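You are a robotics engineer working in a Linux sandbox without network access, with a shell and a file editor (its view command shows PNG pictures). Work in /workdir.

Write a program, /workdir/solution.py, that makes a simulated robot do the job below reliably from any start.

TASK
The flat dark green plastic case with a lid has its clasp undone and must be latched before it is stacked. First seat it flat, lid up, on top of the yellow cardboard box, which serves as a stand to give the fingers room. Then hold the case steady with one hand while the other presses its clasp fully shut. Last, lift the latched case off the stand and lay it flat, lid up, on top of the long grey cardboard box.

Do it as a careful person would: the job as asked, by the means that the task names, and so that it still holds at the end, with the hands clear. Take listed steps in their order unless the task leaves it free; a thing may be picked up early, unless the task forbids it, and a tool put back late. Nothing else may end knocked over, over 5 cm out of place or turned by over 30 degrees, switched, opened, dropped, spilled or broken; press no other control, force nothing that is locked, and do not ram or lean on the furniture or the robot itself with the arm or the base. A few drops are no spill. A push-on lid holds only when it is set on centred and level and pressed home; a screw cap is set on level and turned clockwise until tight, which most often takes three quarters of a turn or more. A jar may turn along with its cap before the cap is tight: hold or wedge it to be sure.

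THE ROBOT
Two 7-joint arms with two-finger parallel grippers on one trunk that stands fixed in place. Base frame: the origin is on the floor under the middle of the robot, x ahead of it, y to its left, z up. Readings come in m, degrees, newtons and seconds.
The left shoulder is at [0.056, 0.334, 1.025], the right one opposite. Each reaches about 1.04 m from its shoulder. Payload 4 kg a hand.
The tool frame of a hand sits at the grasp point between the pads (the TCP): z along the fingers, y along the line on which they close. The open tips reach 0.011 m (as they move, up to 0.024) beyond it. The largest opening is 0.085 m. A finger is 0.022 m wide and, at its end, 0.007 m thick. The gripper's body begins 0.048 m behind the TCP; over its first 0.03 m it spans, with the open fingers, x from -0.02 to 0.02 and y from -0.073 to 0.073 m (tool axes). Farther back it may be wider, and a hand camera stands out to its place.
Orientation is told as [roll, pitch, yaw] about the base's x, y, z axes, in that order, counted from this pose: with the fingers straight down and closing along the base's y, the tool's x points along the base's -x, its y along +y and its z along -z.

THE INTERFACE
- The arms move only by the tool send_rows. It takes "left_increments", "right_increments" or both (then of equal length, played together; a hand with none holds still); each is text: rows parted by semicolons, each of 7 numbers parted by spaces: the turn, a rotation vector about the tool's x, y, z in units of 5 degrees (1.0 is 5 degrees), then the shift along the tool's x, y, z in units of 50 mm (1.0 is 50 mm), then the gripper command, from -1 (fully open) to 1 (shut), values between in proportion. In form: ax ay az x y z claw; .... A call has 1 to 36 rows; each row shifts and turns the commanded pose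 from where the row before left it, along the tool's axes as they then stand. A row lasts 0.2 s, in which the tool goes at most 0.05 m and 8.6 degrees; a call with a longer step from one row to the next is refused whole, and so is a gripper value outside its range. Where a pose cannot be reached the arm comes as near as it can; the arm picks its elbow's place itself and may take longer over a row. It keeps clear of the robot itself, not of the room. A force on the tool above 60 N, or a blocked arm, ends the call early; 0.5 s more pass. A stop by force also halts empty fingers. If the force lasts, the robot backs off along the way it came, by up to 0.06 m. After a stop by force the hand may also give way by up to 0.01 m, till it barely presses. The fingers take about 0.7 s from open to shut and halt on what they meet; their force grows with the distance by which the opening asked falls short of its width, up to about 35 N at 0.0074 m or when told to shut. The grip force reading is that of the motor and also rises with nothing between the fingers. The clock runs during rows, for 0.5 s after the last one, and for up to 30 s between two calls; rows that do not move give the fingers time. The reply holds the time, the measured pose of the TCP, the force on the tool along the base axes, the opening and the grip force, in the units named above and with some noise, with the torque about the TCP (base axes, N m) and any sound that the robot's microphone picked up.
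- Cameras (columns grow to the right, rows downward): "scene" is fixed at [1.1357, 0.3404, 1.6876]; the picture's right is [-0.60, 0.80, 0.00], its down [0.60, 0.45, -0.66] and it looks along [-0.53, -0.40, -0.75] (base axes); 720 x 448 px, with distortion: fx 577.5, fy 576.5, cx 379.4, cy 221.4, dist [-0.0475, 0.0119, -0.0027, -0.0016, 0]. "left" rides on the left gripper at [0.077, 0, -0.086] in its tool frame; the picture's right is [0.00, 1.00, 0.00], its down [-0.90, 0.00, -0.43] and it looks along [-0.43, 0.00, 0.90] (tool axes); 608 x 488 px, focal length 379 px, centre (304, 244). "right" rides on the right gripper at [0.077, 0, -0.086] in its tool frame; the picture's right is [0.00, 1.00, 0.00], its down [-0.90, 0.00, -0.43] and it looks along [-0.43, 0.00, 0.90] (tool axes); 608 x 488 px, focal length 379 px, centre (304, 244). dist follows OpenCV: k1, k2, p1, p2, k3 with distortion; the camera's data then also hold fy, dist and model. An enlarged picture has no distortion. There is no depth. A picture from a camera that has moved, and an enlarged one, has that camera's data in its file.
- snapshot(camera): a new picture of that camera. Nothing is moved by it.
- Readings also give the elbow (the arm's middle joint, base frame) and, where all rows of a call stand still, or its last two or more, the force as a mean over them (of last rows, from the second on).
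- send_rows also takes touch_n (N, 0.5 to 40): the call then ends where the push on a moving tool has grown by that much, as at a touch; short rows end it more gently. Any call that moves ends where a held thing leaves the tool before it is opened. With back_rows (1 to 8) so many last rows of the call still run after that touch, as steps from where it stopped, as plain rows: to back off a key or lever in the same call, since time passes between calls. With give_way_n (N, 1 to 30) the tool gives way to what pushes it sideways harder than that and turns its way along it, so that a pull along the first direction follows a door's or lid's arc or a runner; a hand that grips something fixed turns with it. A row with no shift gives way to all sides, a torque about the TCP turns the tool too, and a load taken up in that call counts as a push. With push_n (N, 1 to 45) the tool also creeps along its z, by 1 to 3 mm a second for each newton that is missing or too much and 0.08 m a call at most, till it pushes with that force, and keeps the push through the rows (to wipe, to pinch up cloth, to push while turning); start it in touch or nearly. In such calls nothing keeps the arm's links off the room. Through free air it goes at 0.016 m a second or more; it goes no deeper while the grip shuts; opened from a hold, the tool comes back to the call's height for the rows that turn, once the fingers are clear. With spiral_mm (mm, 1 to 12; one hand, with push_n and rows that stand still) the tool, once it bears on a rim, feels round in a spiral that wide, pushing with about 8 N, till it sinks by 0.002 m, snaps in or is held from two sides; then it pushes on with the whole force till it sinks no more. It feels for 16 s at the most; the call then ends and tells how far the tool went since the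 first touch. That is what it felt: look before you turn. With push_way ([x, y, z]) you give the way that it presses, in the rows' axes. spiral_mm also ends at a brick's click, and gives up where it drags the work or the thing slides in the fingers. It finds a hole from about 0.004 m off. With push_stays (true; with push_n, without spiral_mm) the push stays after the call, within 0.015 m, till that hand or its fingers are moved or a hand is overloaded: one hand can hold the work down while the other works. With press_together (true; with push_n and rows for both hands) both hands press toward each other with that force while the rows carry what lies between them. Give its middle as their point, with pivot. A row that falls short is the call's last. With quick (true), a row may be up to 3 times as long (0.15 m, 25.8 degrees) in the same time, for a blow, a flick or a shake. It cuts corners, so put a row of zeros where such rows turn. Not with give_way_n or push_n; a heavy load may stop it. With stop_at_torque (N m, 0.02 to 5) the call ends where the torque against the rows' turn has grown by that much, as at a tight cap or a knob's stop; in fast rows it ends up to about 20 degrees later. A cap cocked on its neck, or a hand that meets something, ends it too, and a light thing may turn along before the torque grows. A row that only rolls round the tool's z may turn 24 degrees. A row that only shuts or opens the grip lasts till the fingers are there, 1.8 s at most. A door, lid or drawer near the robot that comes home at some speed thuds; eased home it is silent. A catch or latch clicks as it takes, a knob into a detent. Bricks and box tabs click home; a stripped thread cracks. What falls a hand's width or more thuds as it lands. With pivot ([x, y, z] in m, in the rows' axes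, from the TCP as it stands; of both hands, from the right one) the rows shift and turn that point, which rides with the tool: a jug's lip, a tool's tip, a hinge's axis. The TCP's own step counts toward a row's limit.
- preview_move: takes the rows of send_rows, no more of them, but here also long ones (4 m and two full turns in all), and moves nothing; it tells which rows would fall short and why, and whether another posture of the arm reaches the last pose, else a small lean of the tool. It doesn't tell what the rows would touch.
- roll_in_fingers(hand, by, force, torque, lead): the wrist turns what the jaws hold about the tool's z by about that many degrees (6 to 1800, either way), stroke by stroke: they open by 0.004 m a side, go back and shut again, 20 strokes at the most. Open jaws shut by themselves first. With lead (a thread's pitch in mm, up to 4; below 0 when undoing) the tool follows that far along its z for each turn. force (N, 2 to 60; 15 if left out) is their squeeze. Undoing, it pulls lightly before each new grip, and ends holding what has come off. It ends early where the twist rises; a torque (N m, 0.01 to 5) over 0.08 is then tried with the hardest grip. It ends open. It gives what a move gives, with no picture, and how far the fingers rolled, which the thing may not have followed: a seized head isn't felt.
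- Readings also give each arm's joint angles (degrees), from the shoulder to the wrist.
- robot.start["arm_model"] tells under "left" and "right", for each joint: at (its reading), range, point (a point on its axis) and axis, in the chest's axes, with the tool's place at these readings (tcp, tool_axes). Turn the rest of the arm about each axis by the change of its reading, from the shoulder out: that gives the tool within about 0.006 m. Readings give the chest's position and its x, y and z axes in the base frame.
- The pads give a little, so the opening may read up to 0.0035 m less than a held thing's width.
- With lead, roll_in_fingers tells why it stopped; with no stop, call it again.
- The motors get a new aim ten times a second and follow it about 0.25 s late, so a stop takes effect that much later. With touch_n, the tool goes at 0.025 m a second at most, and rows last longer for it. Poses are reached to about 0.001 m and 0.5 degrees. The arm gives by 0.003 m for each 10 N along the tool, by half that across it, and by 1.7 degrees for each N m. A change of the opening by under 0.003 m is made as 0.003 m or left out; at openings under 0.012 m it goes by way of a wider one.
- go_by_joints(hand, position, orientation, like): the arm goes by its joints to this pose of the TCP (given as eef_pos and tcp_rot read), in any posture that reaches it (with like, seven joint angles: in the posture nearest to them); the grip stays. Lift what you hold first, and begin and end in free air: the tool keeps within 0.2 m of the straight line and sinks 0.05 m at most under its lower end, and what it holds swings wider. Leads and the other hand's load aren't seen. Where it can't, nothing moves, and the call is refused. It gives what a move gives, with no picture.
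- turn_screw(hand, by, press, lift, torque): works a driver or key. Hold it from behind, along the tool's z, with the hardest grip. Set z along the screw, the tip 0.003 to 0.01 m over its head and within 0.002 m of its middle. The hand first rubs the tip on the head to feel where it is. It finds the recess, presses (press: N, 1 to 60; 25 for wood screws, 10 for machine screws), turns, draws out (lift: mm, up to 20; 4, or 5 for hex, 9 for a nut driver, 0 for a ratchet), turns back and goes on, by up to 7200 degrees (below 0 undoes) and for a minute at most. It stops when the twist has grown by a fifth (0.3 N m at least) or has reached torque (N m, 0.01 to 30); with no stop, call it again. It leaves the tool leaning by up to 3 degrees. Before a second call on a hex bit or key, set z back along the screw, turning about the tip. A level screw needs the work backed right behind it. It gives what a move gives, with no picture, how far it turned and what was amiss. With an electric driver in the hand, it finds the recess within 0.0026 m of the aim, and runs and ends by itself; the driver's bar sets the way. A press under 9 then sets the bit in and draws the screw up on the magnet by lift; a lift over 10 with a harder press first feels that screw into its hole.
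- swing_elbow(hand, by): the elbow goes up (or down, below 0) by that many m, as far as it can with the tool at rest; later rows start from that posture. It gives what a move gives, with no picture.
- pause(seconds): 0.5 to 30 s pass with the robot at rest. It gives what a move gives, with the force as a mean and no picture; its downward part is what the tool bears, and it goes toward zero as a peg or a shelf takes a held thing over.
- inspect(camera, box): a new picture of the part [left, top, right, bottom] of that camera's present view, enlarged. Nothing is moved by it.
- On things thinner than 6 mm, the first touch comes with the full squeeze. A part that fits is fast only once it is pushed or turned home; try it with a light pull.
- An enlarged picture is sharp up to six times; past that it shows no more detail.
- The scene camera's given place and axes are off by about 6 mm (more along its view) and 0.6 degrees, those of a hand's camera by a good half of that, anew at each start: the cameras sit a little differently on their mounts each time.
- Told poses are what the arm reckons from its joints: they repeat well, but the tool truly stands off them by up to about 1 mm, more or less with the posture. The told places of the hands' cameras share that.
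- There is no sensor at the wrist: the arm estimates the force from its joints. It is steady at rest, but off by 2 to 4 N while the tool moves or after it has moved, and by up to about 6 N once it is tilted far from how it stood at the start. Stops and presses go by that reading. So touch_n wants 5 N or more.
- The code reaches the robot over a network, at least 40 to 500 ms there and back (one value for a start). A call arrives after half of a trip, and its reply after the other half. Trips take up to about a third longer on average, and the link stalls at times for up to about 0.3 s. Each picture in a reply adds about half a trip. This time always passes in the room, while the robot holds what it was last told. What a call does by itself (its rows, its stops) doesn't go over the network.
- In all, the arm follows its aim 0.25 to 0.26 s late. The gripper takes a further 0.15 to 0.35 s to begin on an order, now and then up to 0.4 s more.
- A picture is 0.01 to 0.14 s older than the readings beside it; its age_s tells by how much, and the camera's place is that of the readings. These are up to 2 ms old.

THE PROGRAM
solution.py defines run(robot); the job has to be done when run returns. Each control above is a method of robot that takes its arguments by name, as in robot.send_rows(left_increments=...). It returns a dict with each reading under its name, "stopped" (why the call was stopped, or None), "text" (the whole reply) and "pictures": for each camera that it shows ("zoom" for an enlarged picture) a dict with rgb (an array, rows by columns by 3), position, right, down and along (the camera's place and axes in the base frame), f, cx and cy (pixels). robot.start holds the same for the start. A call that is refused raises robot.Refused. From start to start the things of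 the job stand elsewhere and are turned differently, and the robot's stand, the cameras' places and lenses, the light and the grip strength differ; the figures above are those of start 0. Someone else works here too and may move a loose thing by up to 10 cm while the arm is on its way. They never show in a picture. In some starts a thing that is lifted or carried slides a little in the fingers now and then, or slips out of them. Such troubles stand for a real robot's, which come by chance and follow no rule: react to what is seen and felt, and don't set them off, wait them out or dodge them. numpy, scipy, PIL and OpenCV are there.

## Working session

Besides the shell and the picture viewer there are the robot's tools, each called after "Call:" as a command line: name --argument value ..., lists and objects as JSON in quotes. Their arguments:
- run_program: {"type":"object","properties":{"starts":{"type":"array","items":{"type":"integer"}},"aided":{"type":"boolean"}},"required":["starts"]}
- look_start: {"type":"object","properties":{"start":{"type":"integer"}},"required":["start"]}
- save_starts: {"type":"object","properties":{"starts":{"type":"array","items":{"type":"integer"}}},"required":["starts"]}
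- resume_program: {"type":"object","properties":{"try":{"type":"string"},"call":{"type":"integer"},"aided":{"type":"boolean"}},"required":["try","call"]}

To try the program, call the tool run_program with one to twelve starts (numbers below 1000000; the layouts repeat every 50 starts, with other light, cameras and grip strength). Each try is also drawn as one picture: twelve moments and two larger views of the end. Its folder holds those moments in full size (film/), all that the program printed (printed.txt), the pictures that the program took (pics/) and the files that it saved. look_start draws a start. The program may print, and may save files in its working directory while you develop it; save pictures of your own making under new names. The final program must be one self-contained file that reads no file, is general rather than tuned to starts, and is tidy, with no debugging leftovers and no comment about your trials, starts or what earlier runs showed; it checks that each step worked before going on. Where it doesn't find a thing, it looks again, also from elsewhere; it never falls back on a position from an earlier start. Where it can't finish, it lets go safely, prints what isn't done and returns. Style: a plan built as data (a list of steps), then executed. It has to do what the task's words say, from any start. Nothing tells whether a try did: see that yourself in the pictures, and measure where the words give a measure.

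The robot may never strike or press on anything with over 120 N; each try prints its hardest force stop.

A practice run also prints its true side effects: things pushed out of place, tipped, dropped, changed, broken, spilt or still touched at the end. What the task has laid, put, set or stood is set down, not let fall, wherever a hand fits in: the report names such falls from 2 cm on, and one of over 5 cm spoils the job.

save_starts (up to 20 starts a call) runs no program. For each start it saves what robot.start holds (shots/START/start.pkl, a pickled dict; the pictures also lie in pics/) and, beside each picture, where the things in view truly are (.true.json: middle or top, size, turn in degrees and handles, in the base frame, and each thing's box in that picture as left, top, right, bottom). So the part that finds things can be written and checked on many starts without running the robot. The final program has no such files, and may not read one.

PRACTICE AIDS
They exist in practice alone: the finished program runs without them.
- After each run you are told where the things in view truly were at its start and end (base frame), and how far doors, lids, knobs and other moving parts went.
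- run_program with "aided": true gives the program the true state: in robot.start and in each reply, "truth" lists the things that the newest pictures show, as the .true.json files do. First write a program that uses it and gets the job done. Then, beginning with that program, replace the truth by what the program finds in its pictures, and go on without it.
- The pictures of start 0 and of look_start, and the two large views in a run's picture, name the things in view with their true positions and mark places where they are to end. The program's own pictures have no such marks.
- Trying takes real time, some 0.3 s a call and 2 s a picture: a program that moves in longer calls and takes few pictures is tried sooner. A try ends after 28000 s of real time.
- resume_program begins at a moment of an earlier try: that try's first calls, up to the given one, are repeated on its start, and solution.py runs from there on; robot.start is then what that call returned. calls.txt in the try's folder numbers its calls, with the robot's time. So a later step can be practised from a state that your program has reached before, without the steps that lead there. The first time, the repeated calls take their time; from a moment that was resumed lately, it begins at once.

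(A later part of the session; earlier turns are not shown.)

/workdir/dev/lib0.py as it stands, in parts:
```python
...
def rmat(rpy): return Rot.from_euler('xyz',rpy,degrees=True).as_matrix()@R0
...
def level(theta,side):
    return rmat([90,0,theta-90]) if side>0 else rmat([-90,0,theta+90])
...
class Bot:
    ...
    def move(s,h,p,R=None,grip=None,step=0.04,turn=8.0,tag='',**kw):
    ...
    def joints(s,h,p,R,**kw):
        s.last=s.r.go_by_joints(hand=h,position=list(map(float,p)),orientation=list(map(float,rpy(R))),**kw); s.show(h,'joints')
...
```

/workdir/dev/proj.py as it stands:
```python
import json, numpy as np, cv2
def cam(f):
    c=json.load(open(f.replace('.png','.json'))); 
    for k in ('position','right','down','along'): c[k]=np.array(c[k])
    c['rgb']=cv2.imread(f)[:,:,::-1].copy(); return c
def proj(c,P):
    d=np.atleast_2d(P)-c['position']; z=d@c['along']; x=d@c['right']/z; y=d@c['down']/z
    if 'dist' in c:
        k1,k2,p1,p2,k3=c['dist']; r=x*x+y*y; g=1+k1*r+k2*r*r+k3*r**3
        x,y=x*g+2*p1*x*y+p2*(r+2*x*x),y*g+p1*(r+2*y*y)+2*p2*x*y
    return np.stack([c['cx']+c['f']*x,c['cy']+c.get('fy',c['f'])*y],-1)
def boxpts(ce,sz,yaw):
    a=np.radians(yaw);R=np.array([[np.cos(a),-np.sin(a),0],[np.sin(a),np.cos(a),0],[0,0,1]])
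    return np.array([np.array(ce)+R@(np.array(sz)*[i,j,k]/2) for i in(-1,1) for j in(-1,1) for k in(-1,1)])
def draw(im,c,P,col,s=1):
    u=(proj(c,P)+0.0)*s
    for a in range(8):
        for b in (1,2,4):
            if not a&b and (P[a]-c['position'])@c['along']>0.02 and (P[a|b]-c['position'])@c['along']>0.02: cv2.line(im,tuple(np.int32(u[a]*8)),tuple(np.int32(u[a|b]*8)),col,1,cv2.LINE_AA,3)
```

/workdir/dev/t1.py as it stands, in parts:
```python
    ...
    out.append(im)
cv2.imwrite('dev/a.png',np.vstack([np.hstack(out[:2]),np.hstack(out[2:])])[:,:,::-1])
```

Call:
run_program --starts '[2,3,4,5,8,9,11,12]' --aided true

```text
start 2: the program ran to its end; ended at 29 s after 19 calls; force stops 0; side effects: green case lid is still touched; picture: runs/007_start2/film.png
truly, at the start (base frame, m): green parts case middle [0.719, 0.165, 0.93], turned -90.0 degrees; chipboard screw box middle [0.696, -0.075, 0.89], turned -129.0 degrees; green case clasp middle [0.655, 0.165, 0.949], turned to 70.0 degrees (shut 0.0, open 80.0); wire wool box middle [0.709, -0.409, 0.891], turned -115.0 degrees; green case lid middle [0.72, 0.165, 0.95], turned to -0.0 degrees (shut 0.0, open 170.0); coach bolt box middle [0.68, 0.185, 0.887], turned -90.0 degrees
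truly, at the end (base frame, m): green parts case middle [0.725, 0.163, 0.929], turned -89.0 degrees; chipboard screw box middle [0.696, -0.075, 0.89], turned -129.0 degrees; green case clasp middle [0.67, 0.163, 0.939], turned to -0.0 degrees (shut 0.0, open 80.0); wire wool box middle [0.709, -0.409, 0.891], turned -115.0 degrees; green case lid middle [0.726, 0.163, 0.949], turned to -0.0 degrees (shut 0.0, open 170.0); coach bolt box middle [0.68, 0.185, 0.887], turned -90.0 degrees; wire brush middle [0.856, 0.27, 0.88], turned -88.0 degrees; bracket bolt middle [0.957, 0.152, 0.882], turned to 0.0 degrees (shut 0.0, open 200.0); clamp bracket middle [0.965, 0.15, 0.885], turned -107.0 degrees; big nut middle [0.65, 0.48, 0.864], turned -50.0 degrees; big nut middle [0.76, 0.485, 0.864], turned -90.0 degrees; steel plate middle [0.97, 0.34, 0.863], turned -81.0 degrees; left workbench drawer middle [0.829, 0.369, 0.735], slid to 0.0 (shut 0.0, open 0.544); big nut middle [0.742, 0.505, 0.864], turned -70.0 degrees; long bolt middle [0.692, 0.531, 0.865], turned 20.0 degrees; sprocket middle [0.9, 0.51, 0.868], turned -90.0 degrees
truly, parts that move: green case clasp turns from 0 (shut) to 80 (open) degrees: 70 at the start, -0 to 70 on the way, -0 at the end; green case lid turns from 0 (shut) to 170 (open) degrees: -0 at the start, -0 to -0 on the way, -0 at the end; bracket bolt turns from 0 (shut) to 200 (open) degrees: 0 at the start, 0 to 0 on the way, 0 at the end; left workbench drawer slides from 0 (shut) to 544 (open) mm: 0 at the start, 0 to 0 on the way, 0 at the end
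['left_still pressing with: 35'] -0.0 13.6 [(0.7, 25.4), (-0.1, 18.8), (0.2, 17.2), (2.3, 11.5), (3.8, 10.3), (5.3, 9.2), (6.4, 4.3), (7.2, -0.0), ['left_still pressing with: 35', 'heard: click']]

start 3: the program ran to its end; ended at 37 s after 20 calls; force stops 0; side effects: green case lid is still touched; picture: runs/007_start3/film.png
truly, at the start (base frame, m): green parts case middle [0.719, 0.215, 0.93], turned -90.0 degrees; chipboard screw box middle [0.709, -0.112, 0.89], turned 151.0 degrees; green case clasp middle [0.655, 0.215, 0.949], turned to 70.0 degrees (shut 0.0, open 80.0); wire wool box middle [0.699, -0.393, 0.891], turned 18.0 degrees; coach bolt box middle [0.68, 0.235, 0.887], turned -90.0 degrees; green case lid middle [0.72, 0.215, 0.95], turned to -0.0 degrees (shut 0.0, open 170.0)
truly, at the end (base frame, m): green parts case middle [0.726, 0.213, 0.929], turned -89.0 degrees; chipboard screw box middle [0.709, -0.112, 0.89], turned 151.0 degrees; green case clasp middle [0.671, 0.213, 0.939], turned to -0.0 degrees (shut 0.0, open 80.0); wire wool box middle [0.699, -0.393, 0.891], turned 18.0 degrees; green case lid middle [0.727, 0.213, 0.949], turned to -0.0 degrees (shut 0.0, open 170.0); coach bolt box middle [0.68, 0.235, 0.887], turned -90.0 degrees; wire brush middle [0.856, 0.32, 0.88], turned -88.0 degrees; bracket bolt middle [0.957, 0.202, 0.882], turned to 0.0 degrees (shut 0.0, open 200.0); clamp bracket middle [0.965, 0.2, 0.885], turned -107.0 degrees; big nut middle [0.65, 0.53, 0.864], turned -50.0 degrees; big nut middle [0.76, 0.535, 0.864], turned -90.0 degrees; steel plate middle [0.97, 0.39, 0.863], turned -81.0 degrees; left workbench drawer middle [0.829, 0.419, 0.735], slid to 0.0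 (shut 0.0, open 0.544); big nut middle [0.742, 0.555, 0.864], turned -70.0 degrees; long bolt middle [0.692, 0.581, 0.865], turned 20.0 degrees; long bolt middle [0.798, 0.567, 0.865], turned -98.0 degrees
truly, parts that move: green case clasp turns from 0 (shut) to 80 (open) degrees: 70 at the start, -0 to 70 on the way, -0 at the end; green case lid turns from 0 (shut) to 170 (open) degrees: -0 at the start, -0 to -0 on the way, -0 at the end; bracket bolt turns from 0 (shut) to 200 (open) degrees: 0 at the start, 0 to 0 on the way, 0 at the end; left workbench drawer slides from 0 (shut) to 544 (open) mm: 0 at the start, 0 to 0 on the way, 0 at the end
['left_still pressing with: 35'] -0.0 18.3 [(0.2, 27.2), (0.6, 19.9), (1.0, 14.9), (2.1, 12.1), (4.8, 10.3), (6.0, 9.7), (8.1, 8.1), (8.1, 2.0), (9.9, -0.0), ['left_still pressing with: 35', 'heard: click']]

start 4: the program ran to its end; ended at 28 s after 19 calls; force stops 0; side effects: green case lid is still touched; picture: runs/007_start4/film.png
truly, at the start (base frame, m): green parts case middle [0.719, 0.215, 0.93], turned -90.0 degrees; chipboard screw box middle [0.648, -0.138, 0.89], turned -155.0 degrees; green case clasp middle [0.655, 0.215, 0.949], turned to 70.0 degrees (shut 0.0, open 80.0); wire wool box middle [0.712, -0.373, 0.891], turned -132.0 degrees; green case lid middle [0.72, 0.215, 0.95], turned to -0.0 degrees (shut 0.0, open 170.0); coach bolt box middle [0.68, 0.235, 0.887], turned -90.0 degrees
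truly, at the end (base frame, m): green parts case middle [0.725, 0.213, 0.929], turned -90.0 degrees; chipboard screw box middle [0.648, -0.138, 0.89], turned -155.0 degrees; green case clasp middle [0.67, 0.213, 0.939], turned to -0.0 degrees (shut 0.0, open 80.0); wire wool box middle [0.712, -0.373, 0.891], turned -132.0 degrees; green case lid middle [0.726, 0.213, 0.949], turned to -0.0 degrees (shut 0.0, open 170.0); coach bolt box middle [0.68, 0.235, 0.887], turned -90.0 degrees; wire brush middle [0.856, 0.32, 0.88], turned -88.0 degrees; big nut middle [0.65, 0.53, 0.864], turned -50.0 degrees; left workbench drawer middle [0.829, 0.419, 0.735], slid to 0.0 (shut 0.0, open 0.544); big nut middle [0.742, 0.555, 0.864], turned -70.0 degrees; long bolt middle [0.692, 0.581, 0.865], turned 20.0 degrees; pine batten middle [1.005, -0.03, 0.882], turned -95.0 degrees; hammer middle [0.898, -0.04, 0.876], turned -93.0 degrees
truly, parts that move: green case clasp turns from 0 (shut) to 80 (open) degrees: 70 at the start, -0 to 70 on the way, -0 at the end; green case lid turns from 0 (shut) to 170 (open) degrees: -0 at the start, -0 to -0 on the way, -0 at the end; left workbench drawer slides from 0 (shut) to 544 (open) mm: 0 at the start, 0 to 0 on the way, 0 at the end; ultrasonic bath timer knob turns from 0 (shut) to 270 (open) degrees: 0 at the start, 0 to 0 on the way, 0 at the end
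['left_still pressing with: 35'] -0.0 24.5 [(0.5, 24.1), (1.2, 20.6), (1.6, 16.2), (2.7, 10.9), (3.8, 9.7), (5.8, 8.6), (6.7, 4.8), (7.3, -0.0), ['left_still pressing with: 35', 'heard: click']]

start 5: the program ran to its end; ended at 33 s after 23 calls; force stops 0; side effects: green case lid is still touched; picture: runs/007_start5/film.png
truly, at the start (base frame, m): green parts case middle [0.719, 0.265, 0.93], turned -90.0 degrees; chipboard screw box middle [0.709, -0.058, 0.89], turned 4.0 degrees; green case clasp middle [0.655, 0.265, 0.949], turned to 70.0 degrees (shut 0.0, open 80.0); wire wool box middle [0.7, -0.212, 0.891], turned 0.0 degrees; green case lid middle [0.72, 0.265, 0.95], turned to -0.0 degrees (shut 0.0, open 170.0); coach bolt box middle [0.68, 0.285, 0.887], turned -90.0 degrees
truly, at the end (base frame, m): green parts case middle [0.728, 0.265, 0.929], turned -88.0 degrees; chipboard screw box middle [0.709, -0.058, 0.89], turned 4.0 degrees; green case clasp middle [0.673, 0.264, 0.939], turned to -0.0 degrees (shut 0.0, open 80.0); wire wool box middle [0.7, -0.212, 0.891], turned 0.0 degrees; green case lid middle [0.729, 0.265, 0.949], turned to -0.0 degrees (shut 0.0, open 170.0); coach bolt box middle [0.68, 0.285, 0.887], turned -90.0 degrees; wire brush middle [0.856, 0.37, 0.88], turned -88.0 degrees; bracket bolt middle [0.957, 0.252, 0.882], turned to 0.0 degrees (shut 0.0, open 200.0); clamp bracket middle [0.965, 0.25, 0.885], turned -107.0 degrees; big nut middle [0.65, 0.58, 0.864], turned -50.0 degrees; steel plate middle [0.97, 0.44, 0.863], turned -81.0 degrees; left workbench drawer middle [0.829, 0.469, 0.735], slid to 0.0 (shut 0.0, open 0.544); big nut middle [0.742, 0.605, 0.864], turned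 -70.0 degrees; long bolt middle [0.692, 0.631, 0.865], turned 20.0 degrees; started nail middle [1.01, 0.08, 0.911], slid to 0.0 (shut 0.0, open 0.024); long bolt middle [0.747, 0.668, 0.865], turned -138.0 degrees
truly, parts that move: green case clasp turns from 0 (shut) to 80 (open) degrees: 70 at the start, -0 to 70 on the way, -0 at the end; green case lid turns from 0 (shut) to 170 (open) degrees: -0 at the start, -0 to -0 on the way, -0 at the end; bracket bolt turns from 0 (shut) to 200 (open) degrees: 0 at the start, 0 to 0 on the way, 0 at the end; left workbench drawer slides from 0 (shut) to 544 (open) mm: 0 at the start, 0 to 0 on the way, 0 at the end; started nail slides from 0 (shut) to 24 (open) mm: 0 at the start, 0 to 0 on the way, 0 at the end
['left_still pressing with: 35'] -0.0 18.7 [(0.0, 29.6), (0.4, 23.5), (0.4, 17.1), (1.6, 13.7), (3.2, 11.5), (4.9, 10.9), (6.8, 9.8), (9.2, 8.8), (10.4, 8.3), (11.6, 7.8), (11.4, 1.1), (12.3, -0.0), ['left_still pressing with: 35', 'heard: click']]

start 8: the program ran to its end; ended at 29 s after 20 calls; force stops 0; side effects: green case lid is still touched; picture: runs/007_start8/film.png
truly, at the start (base frame, m): green parts case middle [0.669, 0.215, 0.93], turned -90.0 degrees; chipboard screw box middle [0.665, -0.077, 0.89], turned 149.0 degrees; green case clasp middle [0.605, 0.215, 0.949], turned to 70.0 degrees (shut 0.0, open 80.0); wire wool box middle [0.664, -0.271, 0.891], turned -96.0 degrees; green case lid middle [0.67, 0.215, 0.95], turned to -0.0 degrees (shut 0.0, open 170.0); coach bolt box middle [0.63, 0.235, 0.887], turned -90.0 degrees; big nut middle [0.6, 0.53, 0.864], turned -50.0 degrees; long bolt middle [0.642, 0.581, 0.865], turned 20.0 degrees;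 wire brush middle [0.806, 0.32, 0.88], turned -88.0 degrees; hammer middle [0.848, -0.04, 0.876], turned -93.0 degrees
truly, at the end (base frame, m): green parts case middle [0.675, 0.214, 0.929], turned -89.0 degrees; chipboard screw box middle [0.665, -0.077, 0.89], turned 149.0 degrees; green case clasp middle [0.62, 0.213, 0.939], turned to -0.0 degrees (shut 0.0, open 80.0); wire wool box middle [0.664, -0.271, 0.891], turned -96.0 degrees; green case lid middle [0.676, 0.214, 0.949], turned to -0.0 degrees (shut 0.0, open 170.0); coach bolt box middle [0.63, 0.235, 0.887], turned -90.0 degrees; wire brush middle [0.806, 0.32, 0.88], turned -88.0 degrees; bracket bolt middle [0.907, 0.202, 0.882], turned to 0.0 degrees (shut 0.0, open 200.0); clamp bracket middle [0.915, 0.2, 0.885], turned -107.0 degrees; big nut middle [0.6, 0.53, 0.864], turned -50.0 degrees; steel plate middle [0.92, 0.39, 0.863], turned -81.0 degrees; left workbench drawer middle [0.779, 0.419, 0.735], slid to 0.0 (shut 0.0, open 0.544); long bolt middle [0.642, 0.581, 0.865], turned 20.0 degrees; sprocket middle [0.85, 0.56, 0.868], turned -90.0 degrees; ultrasonic bath timer knob middle [1.031, 0.286, 0.892], turned to 0.0 degrees (shut 0.0, open 270.0); long bolt middle [0.697, 0.618, 0.865], turned -138.0 degrees
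truly, parts that move: green case clasp turns from 0 (shut) to 80 (open) degrees: 70 at the start, -0 to 70 on the way, -0 at the end; green case lid turns from 0 (shut) to 170 (open) degrees: -0 at the start, -0 to -0 on the way, -0 at the end; bracket bolt turns from 0 (shut) to 200 (open) degrees: 0 at the start, 0 to 0 on the way, 0 at the end; left workbench drawer slides from 0 (shut) to 544 (open) mm: 0 at the start, 0 to 0 on the way, 0 at the end; ultrasonic bath timer knob turns from 0 (shut) to 270 (open) degrees: 0 at the start, 0 to 0 on the way, 0 at the end
['left_still pressing with: 35'] -0.0 18.3 [(1.1, 26.6), (2.0, 22.9), (1.6, 18.4), (2.0, 12.5), (3.3, 10.6), (5.0, 9.7), (6.8, 8.4), (9.1, 4.5), (8.0, -0.0), ['left_still pressing with: 35', 'heard: click']]

start 9: the program ran to its end; ended at 31 s after 20 calls; force stops 0; side effects: green case lid is still touched; picture: runs/007_start9/film.png
truly, at the start (base frame, m): green parts case middle [0.719, 0.215, 0.93], turned -90.0 degrees; chipboard screw box middle [0.693, -0.059, 0.89], turned 101.0 degrees; green case clasp middle [0.655, 0.215, 0.949], turned to 70.0 degrees (shut 0.0, open 80.0); wire wool box middle [0.71, -0.322, 0.891], turned -100.0 degrees; coach bolt box middle [0.68, 0.235, 0.887], turned -90.0 degrees; green case lid middle [0.72, 0.215, 0.95], turned to -0.0 degrees (shut 0.0, open 170.0)
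truly, at the end (base frame, m): green parts case middle [0.725, 0.213, 0.929], turned -90.0 degrees; chipboard screw box middle [0.693, -0.059, 0.89], turned 101.0 degrees; green case clasp middle [0.671, 0.213, 0.939], turned to -0.0 degrees (shut 0.0, open 80.0); wire wool box middle [0.71, -0.322, 0.891], turned -100.0 degrees; green case lid middle [0.727, 0.213, 0.949], turned to -0.0 degrees (shut 0.0, open 170.0); coach bolt box middle [0.68, 0.235, 0.887], turned -90.0 degrees; wire brush middle [0.856, 0.32, 0.88], turned -88.0 degrees; clamp bracket middle [0.965, 0.2, 0.885], turned -107.0 degrees; big nut middle [0.65, 0.53, 0.864], turned -50.0 degrees; left workbench drawer middle [0.829, 0.419, 0.735], slid to 0.0 (shut 0.0, open 0.544); long bolt middle [0.692, 0.581, 0.865], turned 20.0 degrees; started nail middle [1.01, 0.03, 0.911], slid to 0.0 (shut 0.0, open 0.024); pine batten middle [1.005, -0.03, 0.882], turned -95.0 degrees; hammer middle [0.898, -0.04, 0.876], turned -93.0 degrees
truly, parts that move: green case clasp turns from 0 (shut) to 80 (open) degrees: 70 at the start, -0 to 70 on the way, -0 at the end; green case lid turns from 0 (shut) to 170 (open) degrees: -0 at the start, -0 to -0 on the way, -0 at the end; left workbench drawer slides from 0 (shut) to 544 (open) mm: 0 at the start, 0 to 0 on the way, 0 at the end; started nail slides from 0 (shut) to 24 (open) mm: 0 at the start, 0 to 0 on the way, 0 at the end
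['left_still pressing with: 35'] -0.0 33.1 [(0.9, 28.8), (0.8, 23.5), (0.6, 17.6), (1.8, 13.9), (4.1, 10.4), (5.2, 9.4), (7.3, 7.9), (7.8, 3.9), (8.7, -0.0), ['left_still pressing with: 35', 'heard: click']]

start 11: the program ran to its end; ended at 32 s after 19 calls; force stops 0; side effects: green case lid is still touched; picture: runs/007_start11/film.png
truly, at the start (base frame, m): green parts case middle [0.719, 0.215, 0.93], turned -90.0 degrees; chipboard screw box middle [0.708, -0.083, 0.89], turned -88.0 degrees; green case clasp middle [0.655, 0.215, 0.949], turned to 70.0 degrees (shut 0.0, open 80.0); wire wool box middle [0.673, -0.347, 0.891], turned 118.0 degrees; green case lid middle [0.72, 0.215, 0.95], turned to -0.0 degrees (shut 0.0, open 170.0); coach bolt box middle [0.68, 0.235, 0.887], turned -90.0 degrees
truly, at the end (base frame, m): green parts case middle [0.725, 0.214, 0.929], turned -90.0 degrees; chipboard screw box middle [0.708, -0.083, 0.89], turned -88.0 degrees; green case clasp middle [0.67, 0.213, 0.939], turned to -0.0 degrees (shut 0.0, open 80.0); wire wool box middle [0.673, -0.347, 0.891], turned 118.0 degrees; green case lid middle [0.726, 0.214, 0.949], turned to -0.0 degrees (shut 0.0, open 170.0); coach bolt box middle [0.68, 0.235, 0.887], turned -90.0 degrees; wire brush middle [0.856, 0.32, 0.88], turned -88.0 degrees; clamp bracket middle [0.965, 0.2, 0.885], turned -107.0 degrees; big nut middle [0.65, 0.53, 0.864], turned -50.0 degrees; steel plate middle [0.97, 0.39, 0.863], turned -81.0 degrees; left workbench drawer middle [0.829, 0.419, 0.735], slid to 0.0 (shut 0.0, open 0.544); big nut middle [0.742, 0.555, 0.864], turned -70.0 degrees; long bolt middle [0.692, 0.581, 0.865], turned 20.0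 degrees; started nail middle [1.01, 0.03, 0.911], slid to 0.0 (shut 0.0, open 0.024); long bolt middle [0.747, 0.618, 0.865], turned -138.0 degrees; pine batten middle [1.005, -0.03, 0.882], turned -95.0 degrees
truly, parts that move: green case clasp turns from 0 (shut) to 80 (open) degrees: 70 at the start, -0 to 70 on the way, -0 at the end; green case lid turns from 0 (shut) to 170 (open) degrees: -0 at the start, -0 to -0 on the way, -0 at the end; left workbench drawer slides from 0 (shut) to 544 (open) mm: 0 at the start, 0 to 0 on the way, 0 at the end; started nail slides from 0 (shut) to 24 (open) mm: 0 at the start, 0 to 0 on the way, 0 at the end
['left_still pressing with: 35'] -0.0 29.9 [(0.7, 24.9), (1.4, 20.0), (1.9, 15.7), (2.2, 11.2), (4.1, 10.2), (5.8, 8.1), (6.3, 4.8), (7.0, -0.0), ['left_still pressing with: 35', 'heard: click']]

start 12: the program ran to its end; ended at 34 s after 23 calls; force stops 0; side effects: green case lid is still touched; picture: runs/007_start12/film.png
truly, at the start (base frame, m): green parts case middle [0.669, 0.215, 0.93], turned -90.0 degrees; chipboard screw box middle [0.59, -0.08, 0.89], turned -73.0 degrees; green case clasp middle [0.605, 0.215, 0.949], turned to 70.0 degrees (shut 0.0, open 80.0); wire wool box middle [0.639, -0.415, 0.891], turned -89.0 degrees; green case lid middle [0.67, 0.215, 0.95], turned to -0.0 degrees (shut 0.0, open 170.0); coach bolt box middle [0.63, 0.235, 0.887], turned -90.0 degrees; big nut middle [0.6, 0.53, 0.864], turned -50.0 degrees
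truly, at the end (base frame, m): green parts case middle [0.678, 0.215, 0.929], turned -88.0 degrees; chipboard screw box middle [0.59, -0.08, 0.89], turned -73.0 degrees; green case clasp middle [0.623, 0.213, 0.939], turned to -0.0 degrees (shut 0.0, open 80.0); wire wool box middle [0.639, -0.415, 0.891], turned -89.0 degrees; green case lid middle [0.68, 0.215, 0.949], turned to -0.0 degrees (shut 0.0, open 170.0); coach bolt box middle [0.63, 0.235, 0.887], turned -90.0 degrees; wire brush middle [0.806, 0.32, 0.88], turned -88.0 degrees; big nut middle [0.6, 0.53, 0.864], turned -50.0 degrees; left workbench drawer middle [0.779, 0.419, 0.735], slid to 0.0 (shut 0.0, open 0.544); big nut middle [0.692, 0.555, 0.864], turned -70.0 degrees; ultrasonic bath timer knob middle [1.031, 0.286, 0.892], turned to 0.0 degrees (shut 0.0, open 270.0); pine batten middle [0.955, -0.03, 0.882], turned -95.0 degrees; hammer middle [0.848, -0.04, 0.876], turned -93.0 degrees
truly, parts that move: green case clasp turns from 0 (shut) to 80 (open) degrees: 70 at the start, -0 to 70 on the way, -0 at the end; green case lid turns from 0 (shut) to 170 (open) degrees: -0 at the start, -0 to -0 on the way, -0 at the end; left workbench drawer slides from 0 (shut) to 544 (open) mm: 0 at the start, 0 to 0 on the way, 0 at the end; ultrasonic bath timer knob turns from 0 (shut) to 270 (open) degrees: 0 at the start, 0 to 0 on the way, 0 at the end
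['left_still pressing with: 35'] -0.0 27.3 [(-0.1, 28.8), (0.1, 25.1), (0.0, 17.9), (0.8, 14.5), (2.2, 11.8), (5.0, 10.7), (6.6, 9.8), (8.8, 8.9), (9.2, 8.3), (10.3, 7.8), (10.7, 1.8), (11.0, -0.0), ['left_still pressing with: 35', 'heard: click']]
```

```bash
cd /workdir; cat > dev/e5.py <<'E'
def g(w): return 1-2*w/0.085
def run(robot):
    b=Bot(robot)
    b.move('right',[0.72,-0.05,1.0],level(0,1),grip=g(0.062))
    b.joints('left',[0.6,0.15,1.25],rmat([0,25.4,90]))
    R=rmat([0,25.4,90]); off=R@np.array([0.077,0,-0.086])
    b.move('left',np.array([0.6,-0.05,1.3])-off,R)
    robot.snapshot(camera='left')
    b.move('left',np.array([0.66,-0.05,1.22])-off,R)
    robot.snapshot(camera='left')
    b.move('right',[0.72,-0.05,1.0],rmat([180,-90,0]))
    robot.snapshot(camera='left')
    b.move('left',np.array([0.6,-0.05,1.3])-off,R)
    robot.snapshot(camera='left')
    b.move('right',[0.72,-0.05,1.0],grip=g(0.04));b.last=robot.pause(seconds=1)
    robot.snapshot(camera='left')
E
cat dev/lib0.py dev/e5.py > solution.py
```

```text
(no output)
```

Call:
run_program --starts '[24]'

```text
start 24: the program crashed; ended at 4 s after 2 calls; force stops 0; side effects: none; picture: runs/008_start24/film.png
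truly, at the start (base frame, m): green parts case middle [0.719, 0.215, 0.93], turned -90.0 degrees; chipboard screw box middle [0.75, -0.1, 0.89], turned 175.0 degrees; green case clasp middle [0.655, 0.215, 0.949], turned to 70.0 degrees (shut 0.0, open 80.0); wire wool box middle [0.662, -0.304, 0.891], turned 6.0 degrees; green case lid middle [0.72, 0.215, 0.95], turned to -0.0 degrees (shut 0.0, open 170.0); coach bolt box middle [0.68, 0.235, 0.887], turned -90.0 degrees
truly, at the end (base frame, m): green parts case middle [0.719, 0.215, 0.93], turned -90.0 degrees; chipboard screw box middle [0.75, -0.1, 0.89], turned 175.0 degrees; green case clasp middle [0.655, 0.215, 0.949], turned to 70.0 degrees (shut 0.0, open 80.0); wire wool box middle [0.662, -0.304, 0.891], turned 6.0 degrees; hammer middle [0.898, -0.04, 0.876], turned -93.0 degrees; green case lid middle [0.72, 0.215, 0.95], turned to -0.0 degrees (shut 0.0, open 170.0); started screw middle [1.0, -0.09, 0.902], turned to 0.0 degrees (shut 0.0, open 1656.0); coach bolt box middle [0.68, 0.235, 0.887], turned -90.0 degrees; pine batten middle [1.005, -0.03, 0.882], turned -95.0 degrees; started nail middle [1.01, 0.03, 0.911], slid to 0.0 (shut 0.0, open 0.024); cross screwdriver middle [0.875, -0.33, 0.875], turned 98.0 degrees; clamp bracket middle [0.965, 0.2, 0.885], turned -107.0 degrees; wire brush middle [0.856, 0.32, 0.88], turned -88.0 degrees; right workbench drawer middle [0.829, -0.319, 0.735], slid to 0.0 (shut 0.0, open 0.544); steel parts dish middle [1.0, -0.3, 0.881], turned -90.0 degrees; green battery middle [1.119, 0.09, 0.879], turned 0.0 degrees
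truly, parts that move: green case clasp turns from 0 (shut) to 80 (open) degrees: 70 at the start, 70 to 70 on the way, 70 at the end; green case lid turns from 0 (shut) to 170 (open) degrees: -0 at the start, -0 to -0 on the way, -0 at the end; right workbench drawer slides from 0 (shut) to 544 (open) mm: 0 at the start, 0 to 0 on the way, 0 at the end; started screw turns from 0 (shut) to 1656 (open) degrees: 0 at the start, 0 to 0 on the way, 0 at the end; started nail slides from 0 (shut) to 24 (open) mm: 0 at the start, 0 to 0 on the way, 0 at the end
 right t 4.1 p [0.72, -0.0502, 1.0] r [90.0, -0.1, -89.9] F [-1.3, -1.9, 0.2] T [-0.31, 0.15, 0.15] w 0.0624 0.1 q [57.1, 53.8, 28.2, 107.2, -43.4, -58.6, 88.2] stop None {}
Traceback (most recent call last):
  File "solution.py", line 42, in run
    b.joints('left',[0.6,0.15,1.25],rmat([0,25.4,90]))
    ~~~~~~~~^^^^^^^^^^^^^^^^^^^^^^^^^^^^^^^^^^^^^^^^^^
  File "solution.py", line 35, in joints
    s.last=s.r.go_by_joints(hand=h,position=list(map(float,p)),orientation=list(map(float,rpy(R))),**kw); s.show(h,'joints')
           ~~~~~~~~~~~~~~~~^^^^^^^^^^^^^^^^^^^^^^^^^^^^^^^^^^^^^^^^^^^^^^^^^^^^^^^^^^^^^^^^^^^^^^^^^^^^^
Refused: it found no way there; nothing moved
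```

```bash
cd /workdir; cat > dev/kin.py <<'E'
import numpy as np, pickle
from scipy.spatial.transform import Rotation as Rot
from scipy.optimize import least_squares
R0=np.diag([-1.,1,-1])
def rmat(rpy): return Rot.from_euler('xyz',rpy,degrees=True).as_matrix()@R0
def level(theta,side=1): return rmat([90,0,theta-90]) if side>0 else rmat([-90,0,theta+90])
S=pickle.load(open('/workdir/shots/0/start.pkl','rb'))
def fk(h,q):
    m=S['arm_model'][h]; R=np.eye(3); t=np.zeros(3); pts=[]
    for a,p,ax,qi in zip(m['at'],m['point'],m['axis'],q):
        p=np.array(p); pts.append(R@p+t)
        r=Rot.from_rotvec(np.array(ax)/np.linalg.norm(ax)*np.radians(qi-a)).as_matrix()
        t=t+R@(p-r@p); R=R@r
    c=np.array([0,0,1.025])
    return R@m['tcp']+t+c, R@np.array(m['tool_axes']).T, np.array(pts)+c
def ik(h,p,R,q0,w=1e-4):
    rg=np.array(S['arm_model'][h]['range'])
    def f(q):
        a,b,_=fk(h,q); return np.r_[a-p,0.3*Rot.from_matrix(b@R.T).as_rotvec(),w*np.radians(q-q0)]
    r=least_squares(f,np.clip(q0,rg[:,0]+1,rg[:,1]-1),bounds=(rg[:,0],rg[:,1])); return r.x.round(0),round(float(np.linalg.norm(r.fun[:6])),4)
if __name__=='__main__':
    print(fk('right',[68.0, 66.6, 30.9, 90.0, -45.7, -51.9, 87.5])[0], fk('left',[45.4, 52.4, 2.7, 47.9, 21.1, 59.3, -51.9])[0])
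    off=np.array([0.077,0,-0.086])
    for t,az,cam in [(25.4,-90,[.6,-.05,1.3]),(25.4,-90,[.6,-.05,1.22]),(45,-30,[.55,-.05,1.3]),(50,-30,[.52,-.05,1.3]),(50,-30,[.55,.1,1.35]),(55,-20,[.55,.1,1.4]),(60,-40,[.6,-.25,1.4])]:
        R=rmat([0,t,180+az]); print(t,az,cam,ik('left',np.array(cam)-R@off,R,np.array([45,50,3,48,21,59,-50.])))
    print(fk('right',[0]*7)[2].round(4))
E
python3 dev/kin.py
```

```text
[0.69526883 0.14867261 0.93794804] [ 0.6718236  -0.12133301  0.95626211]
25.4 -90 [0.6, -0.05, 1.3] (array([ 19.,  49., -26.,  11.,  -1., 108.,  55.]), 0.0)
25.4 -90 [0.6, -0.05, 1.22] (array([  9.,  44., -37.,  42.,   4.,  86.,  56.]), 0.0)
45 -30 [0.55, -0.05, 1.3] (array([ 36.,  14.,  -7.,  82.,  16.,  41., -20.]), 0.0)
50 -30 [0.52, -0.05, 1.3] (array([ 41.,  10.,  -4.,  90.,  23.,  33., -29.]), 0.0)
50 -30 [0.55, 0.1, 1.35] (array([ 32.,   1.,  11.,  91., -11.,  39.,  14.]), 0.0)
55 -20 [0.55, 0.1, 1.4] (array([ 37.,   0.,   8.,  86.,  11.,  39., -14.]), 0.0)
60 -40 [0.6, -0.25, 1.4] (array([ 47.,  39., -10.,  34.,  21.,  49., -16.]), 0.0)
[[ 0.06   -0.33    0.8966]
 [ 0.06   -0.3354  1.025 ]
 [ 0.06   -0.3417  1.2353]
 [ 0.06   -0.3354  1.4458]
 [ 0.06   -0.329   1.6542]
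 [ 0.0599 -0.3288  1.7601]
 [ 0.0599 -0.3287  1.9276]]
```

```bash
cd /workdir; sed -i "s/b.joints('left',\[0.6,0.15,1.25\],rmat(\[0,25.4,90\]))/b.move('left',[0.55,0.15,1.17],rmat([0,25.4,90]))/" dev/e5.py; cat dev/lib0.py dev/e5.py > solution.py
```

```text
(no output)
```

Call:
run_program --starts '[24]' --aided true

```text
start 24: the program ran to its end; ended at 20 s after 13 calls; force stops 0; side effects: none; picture: runs/009_start24/film.png
truly, at the start (base frame, m): green parts case middle [0.719, 0.215, 0.93], turned -90.0 degrees; chipboard screw box middle [0.75, -0.1, 0.89], turned 175.0 degrees; green case clasp middle [0.655, 0.215, 0.949], turned to 70.0 degrees (shut 0.0, open 80.0); wire wool box middle [0.662, -0.304, 0.891], turned 6.0 degrees; green case lid middle [0.72, 0.215, 0.95], turned to -0.0 degrees (shut 0.0, open 170.0); coach bolt box middle [0.68, 0.235, 0.887], turned -90.0 degrees
truly, at the end (base frame, m): green parts case middle [0.719, 0.215, 0.93], turned -90.0 degrees; chipboard screw box middle [0.781, -0.104, 0.89], turned 175.0 degrees; green case clasp middle [0.655, 0.215, 0.949], turned to 70.0 degrees (shut 0.0, open 80.0); wire wool box middle [0.662, -0.304, 0.891], turned 6.0 degrees; hammer middle [0.898, -0.04, 0.876], turned -93.0 degrees; green case lid middle [0.72, 0.215, 0.95], turned to -0.0 degrees (shut 0.0, open 170.0); coach bolt box middle [0.68, 0.235, 0.887], turned -90.0 degrees; pine batten middle [1.005, -0.03, 0.882], turned -95.0 degrees; started nail middle [1.01, 0.03, 0.911], slid to 0.0 (shut 0.0, open 0.024); cross screwdriver middle [0.875, -0.33, 0.875], turned 98.0 degrees; clamp bracket middle [0.965, 0.2, 0.885], turned -107.0 degrees; steel parts dish middle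 [1.0, -0.3, 0.881], turned -90.0 degrees
truly, parts that move: green case clasp turns from 0 (shut) to 80 (open) degrees: 70 at the start, 70 to 70 on the way, 70 at the end; green case lid turns from 0 (shut) to 170 (open) degrees: -0 at the start, -0 to -0 on the way, -0 at the end; right workbench drawer slides from 0 (shut) to 544 (open) mm: 0 at the start, 0 to 0 on the way, 0 at the end; started nail slides from 0 (shut) to 24 (open) mm: 0 at the start, 0 to 0 on the way, 0 at the end
 right t 3.9 p [0.7197, -0.0494, 1.001] r [90.0, 0.2, -89.8] F [-2.0, -1.8, 0.2] T [-0.36, 0.08, 0.12] w 0.0624 0.1 q [57.1, 53.7, 28.2, 107.2, -43.3, -58.7, 88.0] stop None {}
 left t 7.0 p [0.5509, 0.1498, 1.1697] r [0.5, 25.3, 90.2] F [-1.3, -0.9, 0.9] T [0.01, -0.25, 0.04] w 0.0852 0.1 q [5.0, 26.0, -0.7, 55.5, -25.0, 95.7, 81.1] stop None {}
 left t 8.8 p [0.599, -0.0172, 1.1902] r [-0.3, 25.3, 89.7] F [-1.5, -0.7, 0.3] T [-0.01, -0.19, 0.12] w 0.0852 0.1 q [21.4, 47.1, -1.7, 12.7, -23.2, 108.4, 58.1] stop None {}
 left t 10.6 p [0.6603, -0.0168, 1.1091] r [-0.2, 25.8, 90.1] F [0.2, -0.8, 0.6] T [0.25, 0.05, 0.05] w 0.0852 0.0 q [19.2, 55.4, -1.9, 11.4, -23.0, 102.4, 62.5] stop None {}
 right t 13.1 p [0.7159, -0.0456, 1.0095] r [121.7, -9.0, -57.9] F [-0.9, -2.0, -1.5] T [-0.62, 0.12, -0.21] w 0.0624 0.1 q [39.6, 78.6, 37.3, 97.6, -14.4, -112.0, 60.2] stop stopped in row 8 (right hand): the arm was blocked (hand on something outside); the commanded pose is now the measured one {}
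 left t 15.5 p [0.6004, -0.0175, 1.1887] r [-0.3, 25.4, 90.1] F [-1.1, -0.4, 1.6] T [0.12, 0.0, 0.05] w 0.0852 0.1 q [21.3, 47.0, -2.4, 13.4, -22.5, 107.6, 57.8] stop None {}
 right t 17.7 p [0.7059, -0.0442, 1.0207] r [122.5, -9.1, -57.7] F [-0.8, -2.1, -1.3] T [-0.65, 0.35, -0.21] w 0.0403 0.0 q [40.3, 77.5, 37.4, 99.5, -14.5, -113.5, 60.1] stop stopped in row 1 (right hand): the arm was blocked (hand on something outside); the commanded pose is now the measured one {}
```

```bash
cd /workdir; ls runs/009_start24/pics | grep png | tr '\n' ' '; cat > dev/t2.py <<'E'
import sys,glob; sys.path.insert(0,'dev')
from proj import *
fs=sorted(glob.glob('runs/009_start24/pics/*_left.png'))[1:3]
out=[]
for f in fs:
    c=cam(f); s=0.0004
    X,Y=np.meshgrid(np.arange(-0.40,0.05,s),np.arange(0.13,-0.11,-s))
    u=proj(c,np.stack([X+0.7197,Y-0.0494,X*0+1.001],-1).reshape(-1,3)).reshape(*X.shape,2).astype(np.float32)
    im=cv2.remap(np.uint8(255*(c['rgb']/255)**0.6),u[...,0],u[...,1],cv2.INTER_CUBIC)
    for x in np.arange(-0.4,0.05,0.02):
        px=int(round((x+0.4)/s)); im[::4,px]=(255,0,0); cv2.putText(im,f'{x*100:.0f}',(px,12),0,0.4,(255,255,0))
    for y in np.arange(-0.1,0.13,0.02):
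        py=int(round((0.13-y)/s)); im[py,::4]=(255,0,0); cv2.putText(im,f'{y*100:.0f}',(0,py),0,0.4,(255,255,0))
    out.append(im)
cv2.imwrite('dev/a.png',np.vstack(out)[:,:,::-1])
E
python3 dev/t2.py
```

```text
000_left.png 000_right.png 000_scene.png 005_left.png 007_left.png 010_left.png 012_left.png 016_left.png 
```

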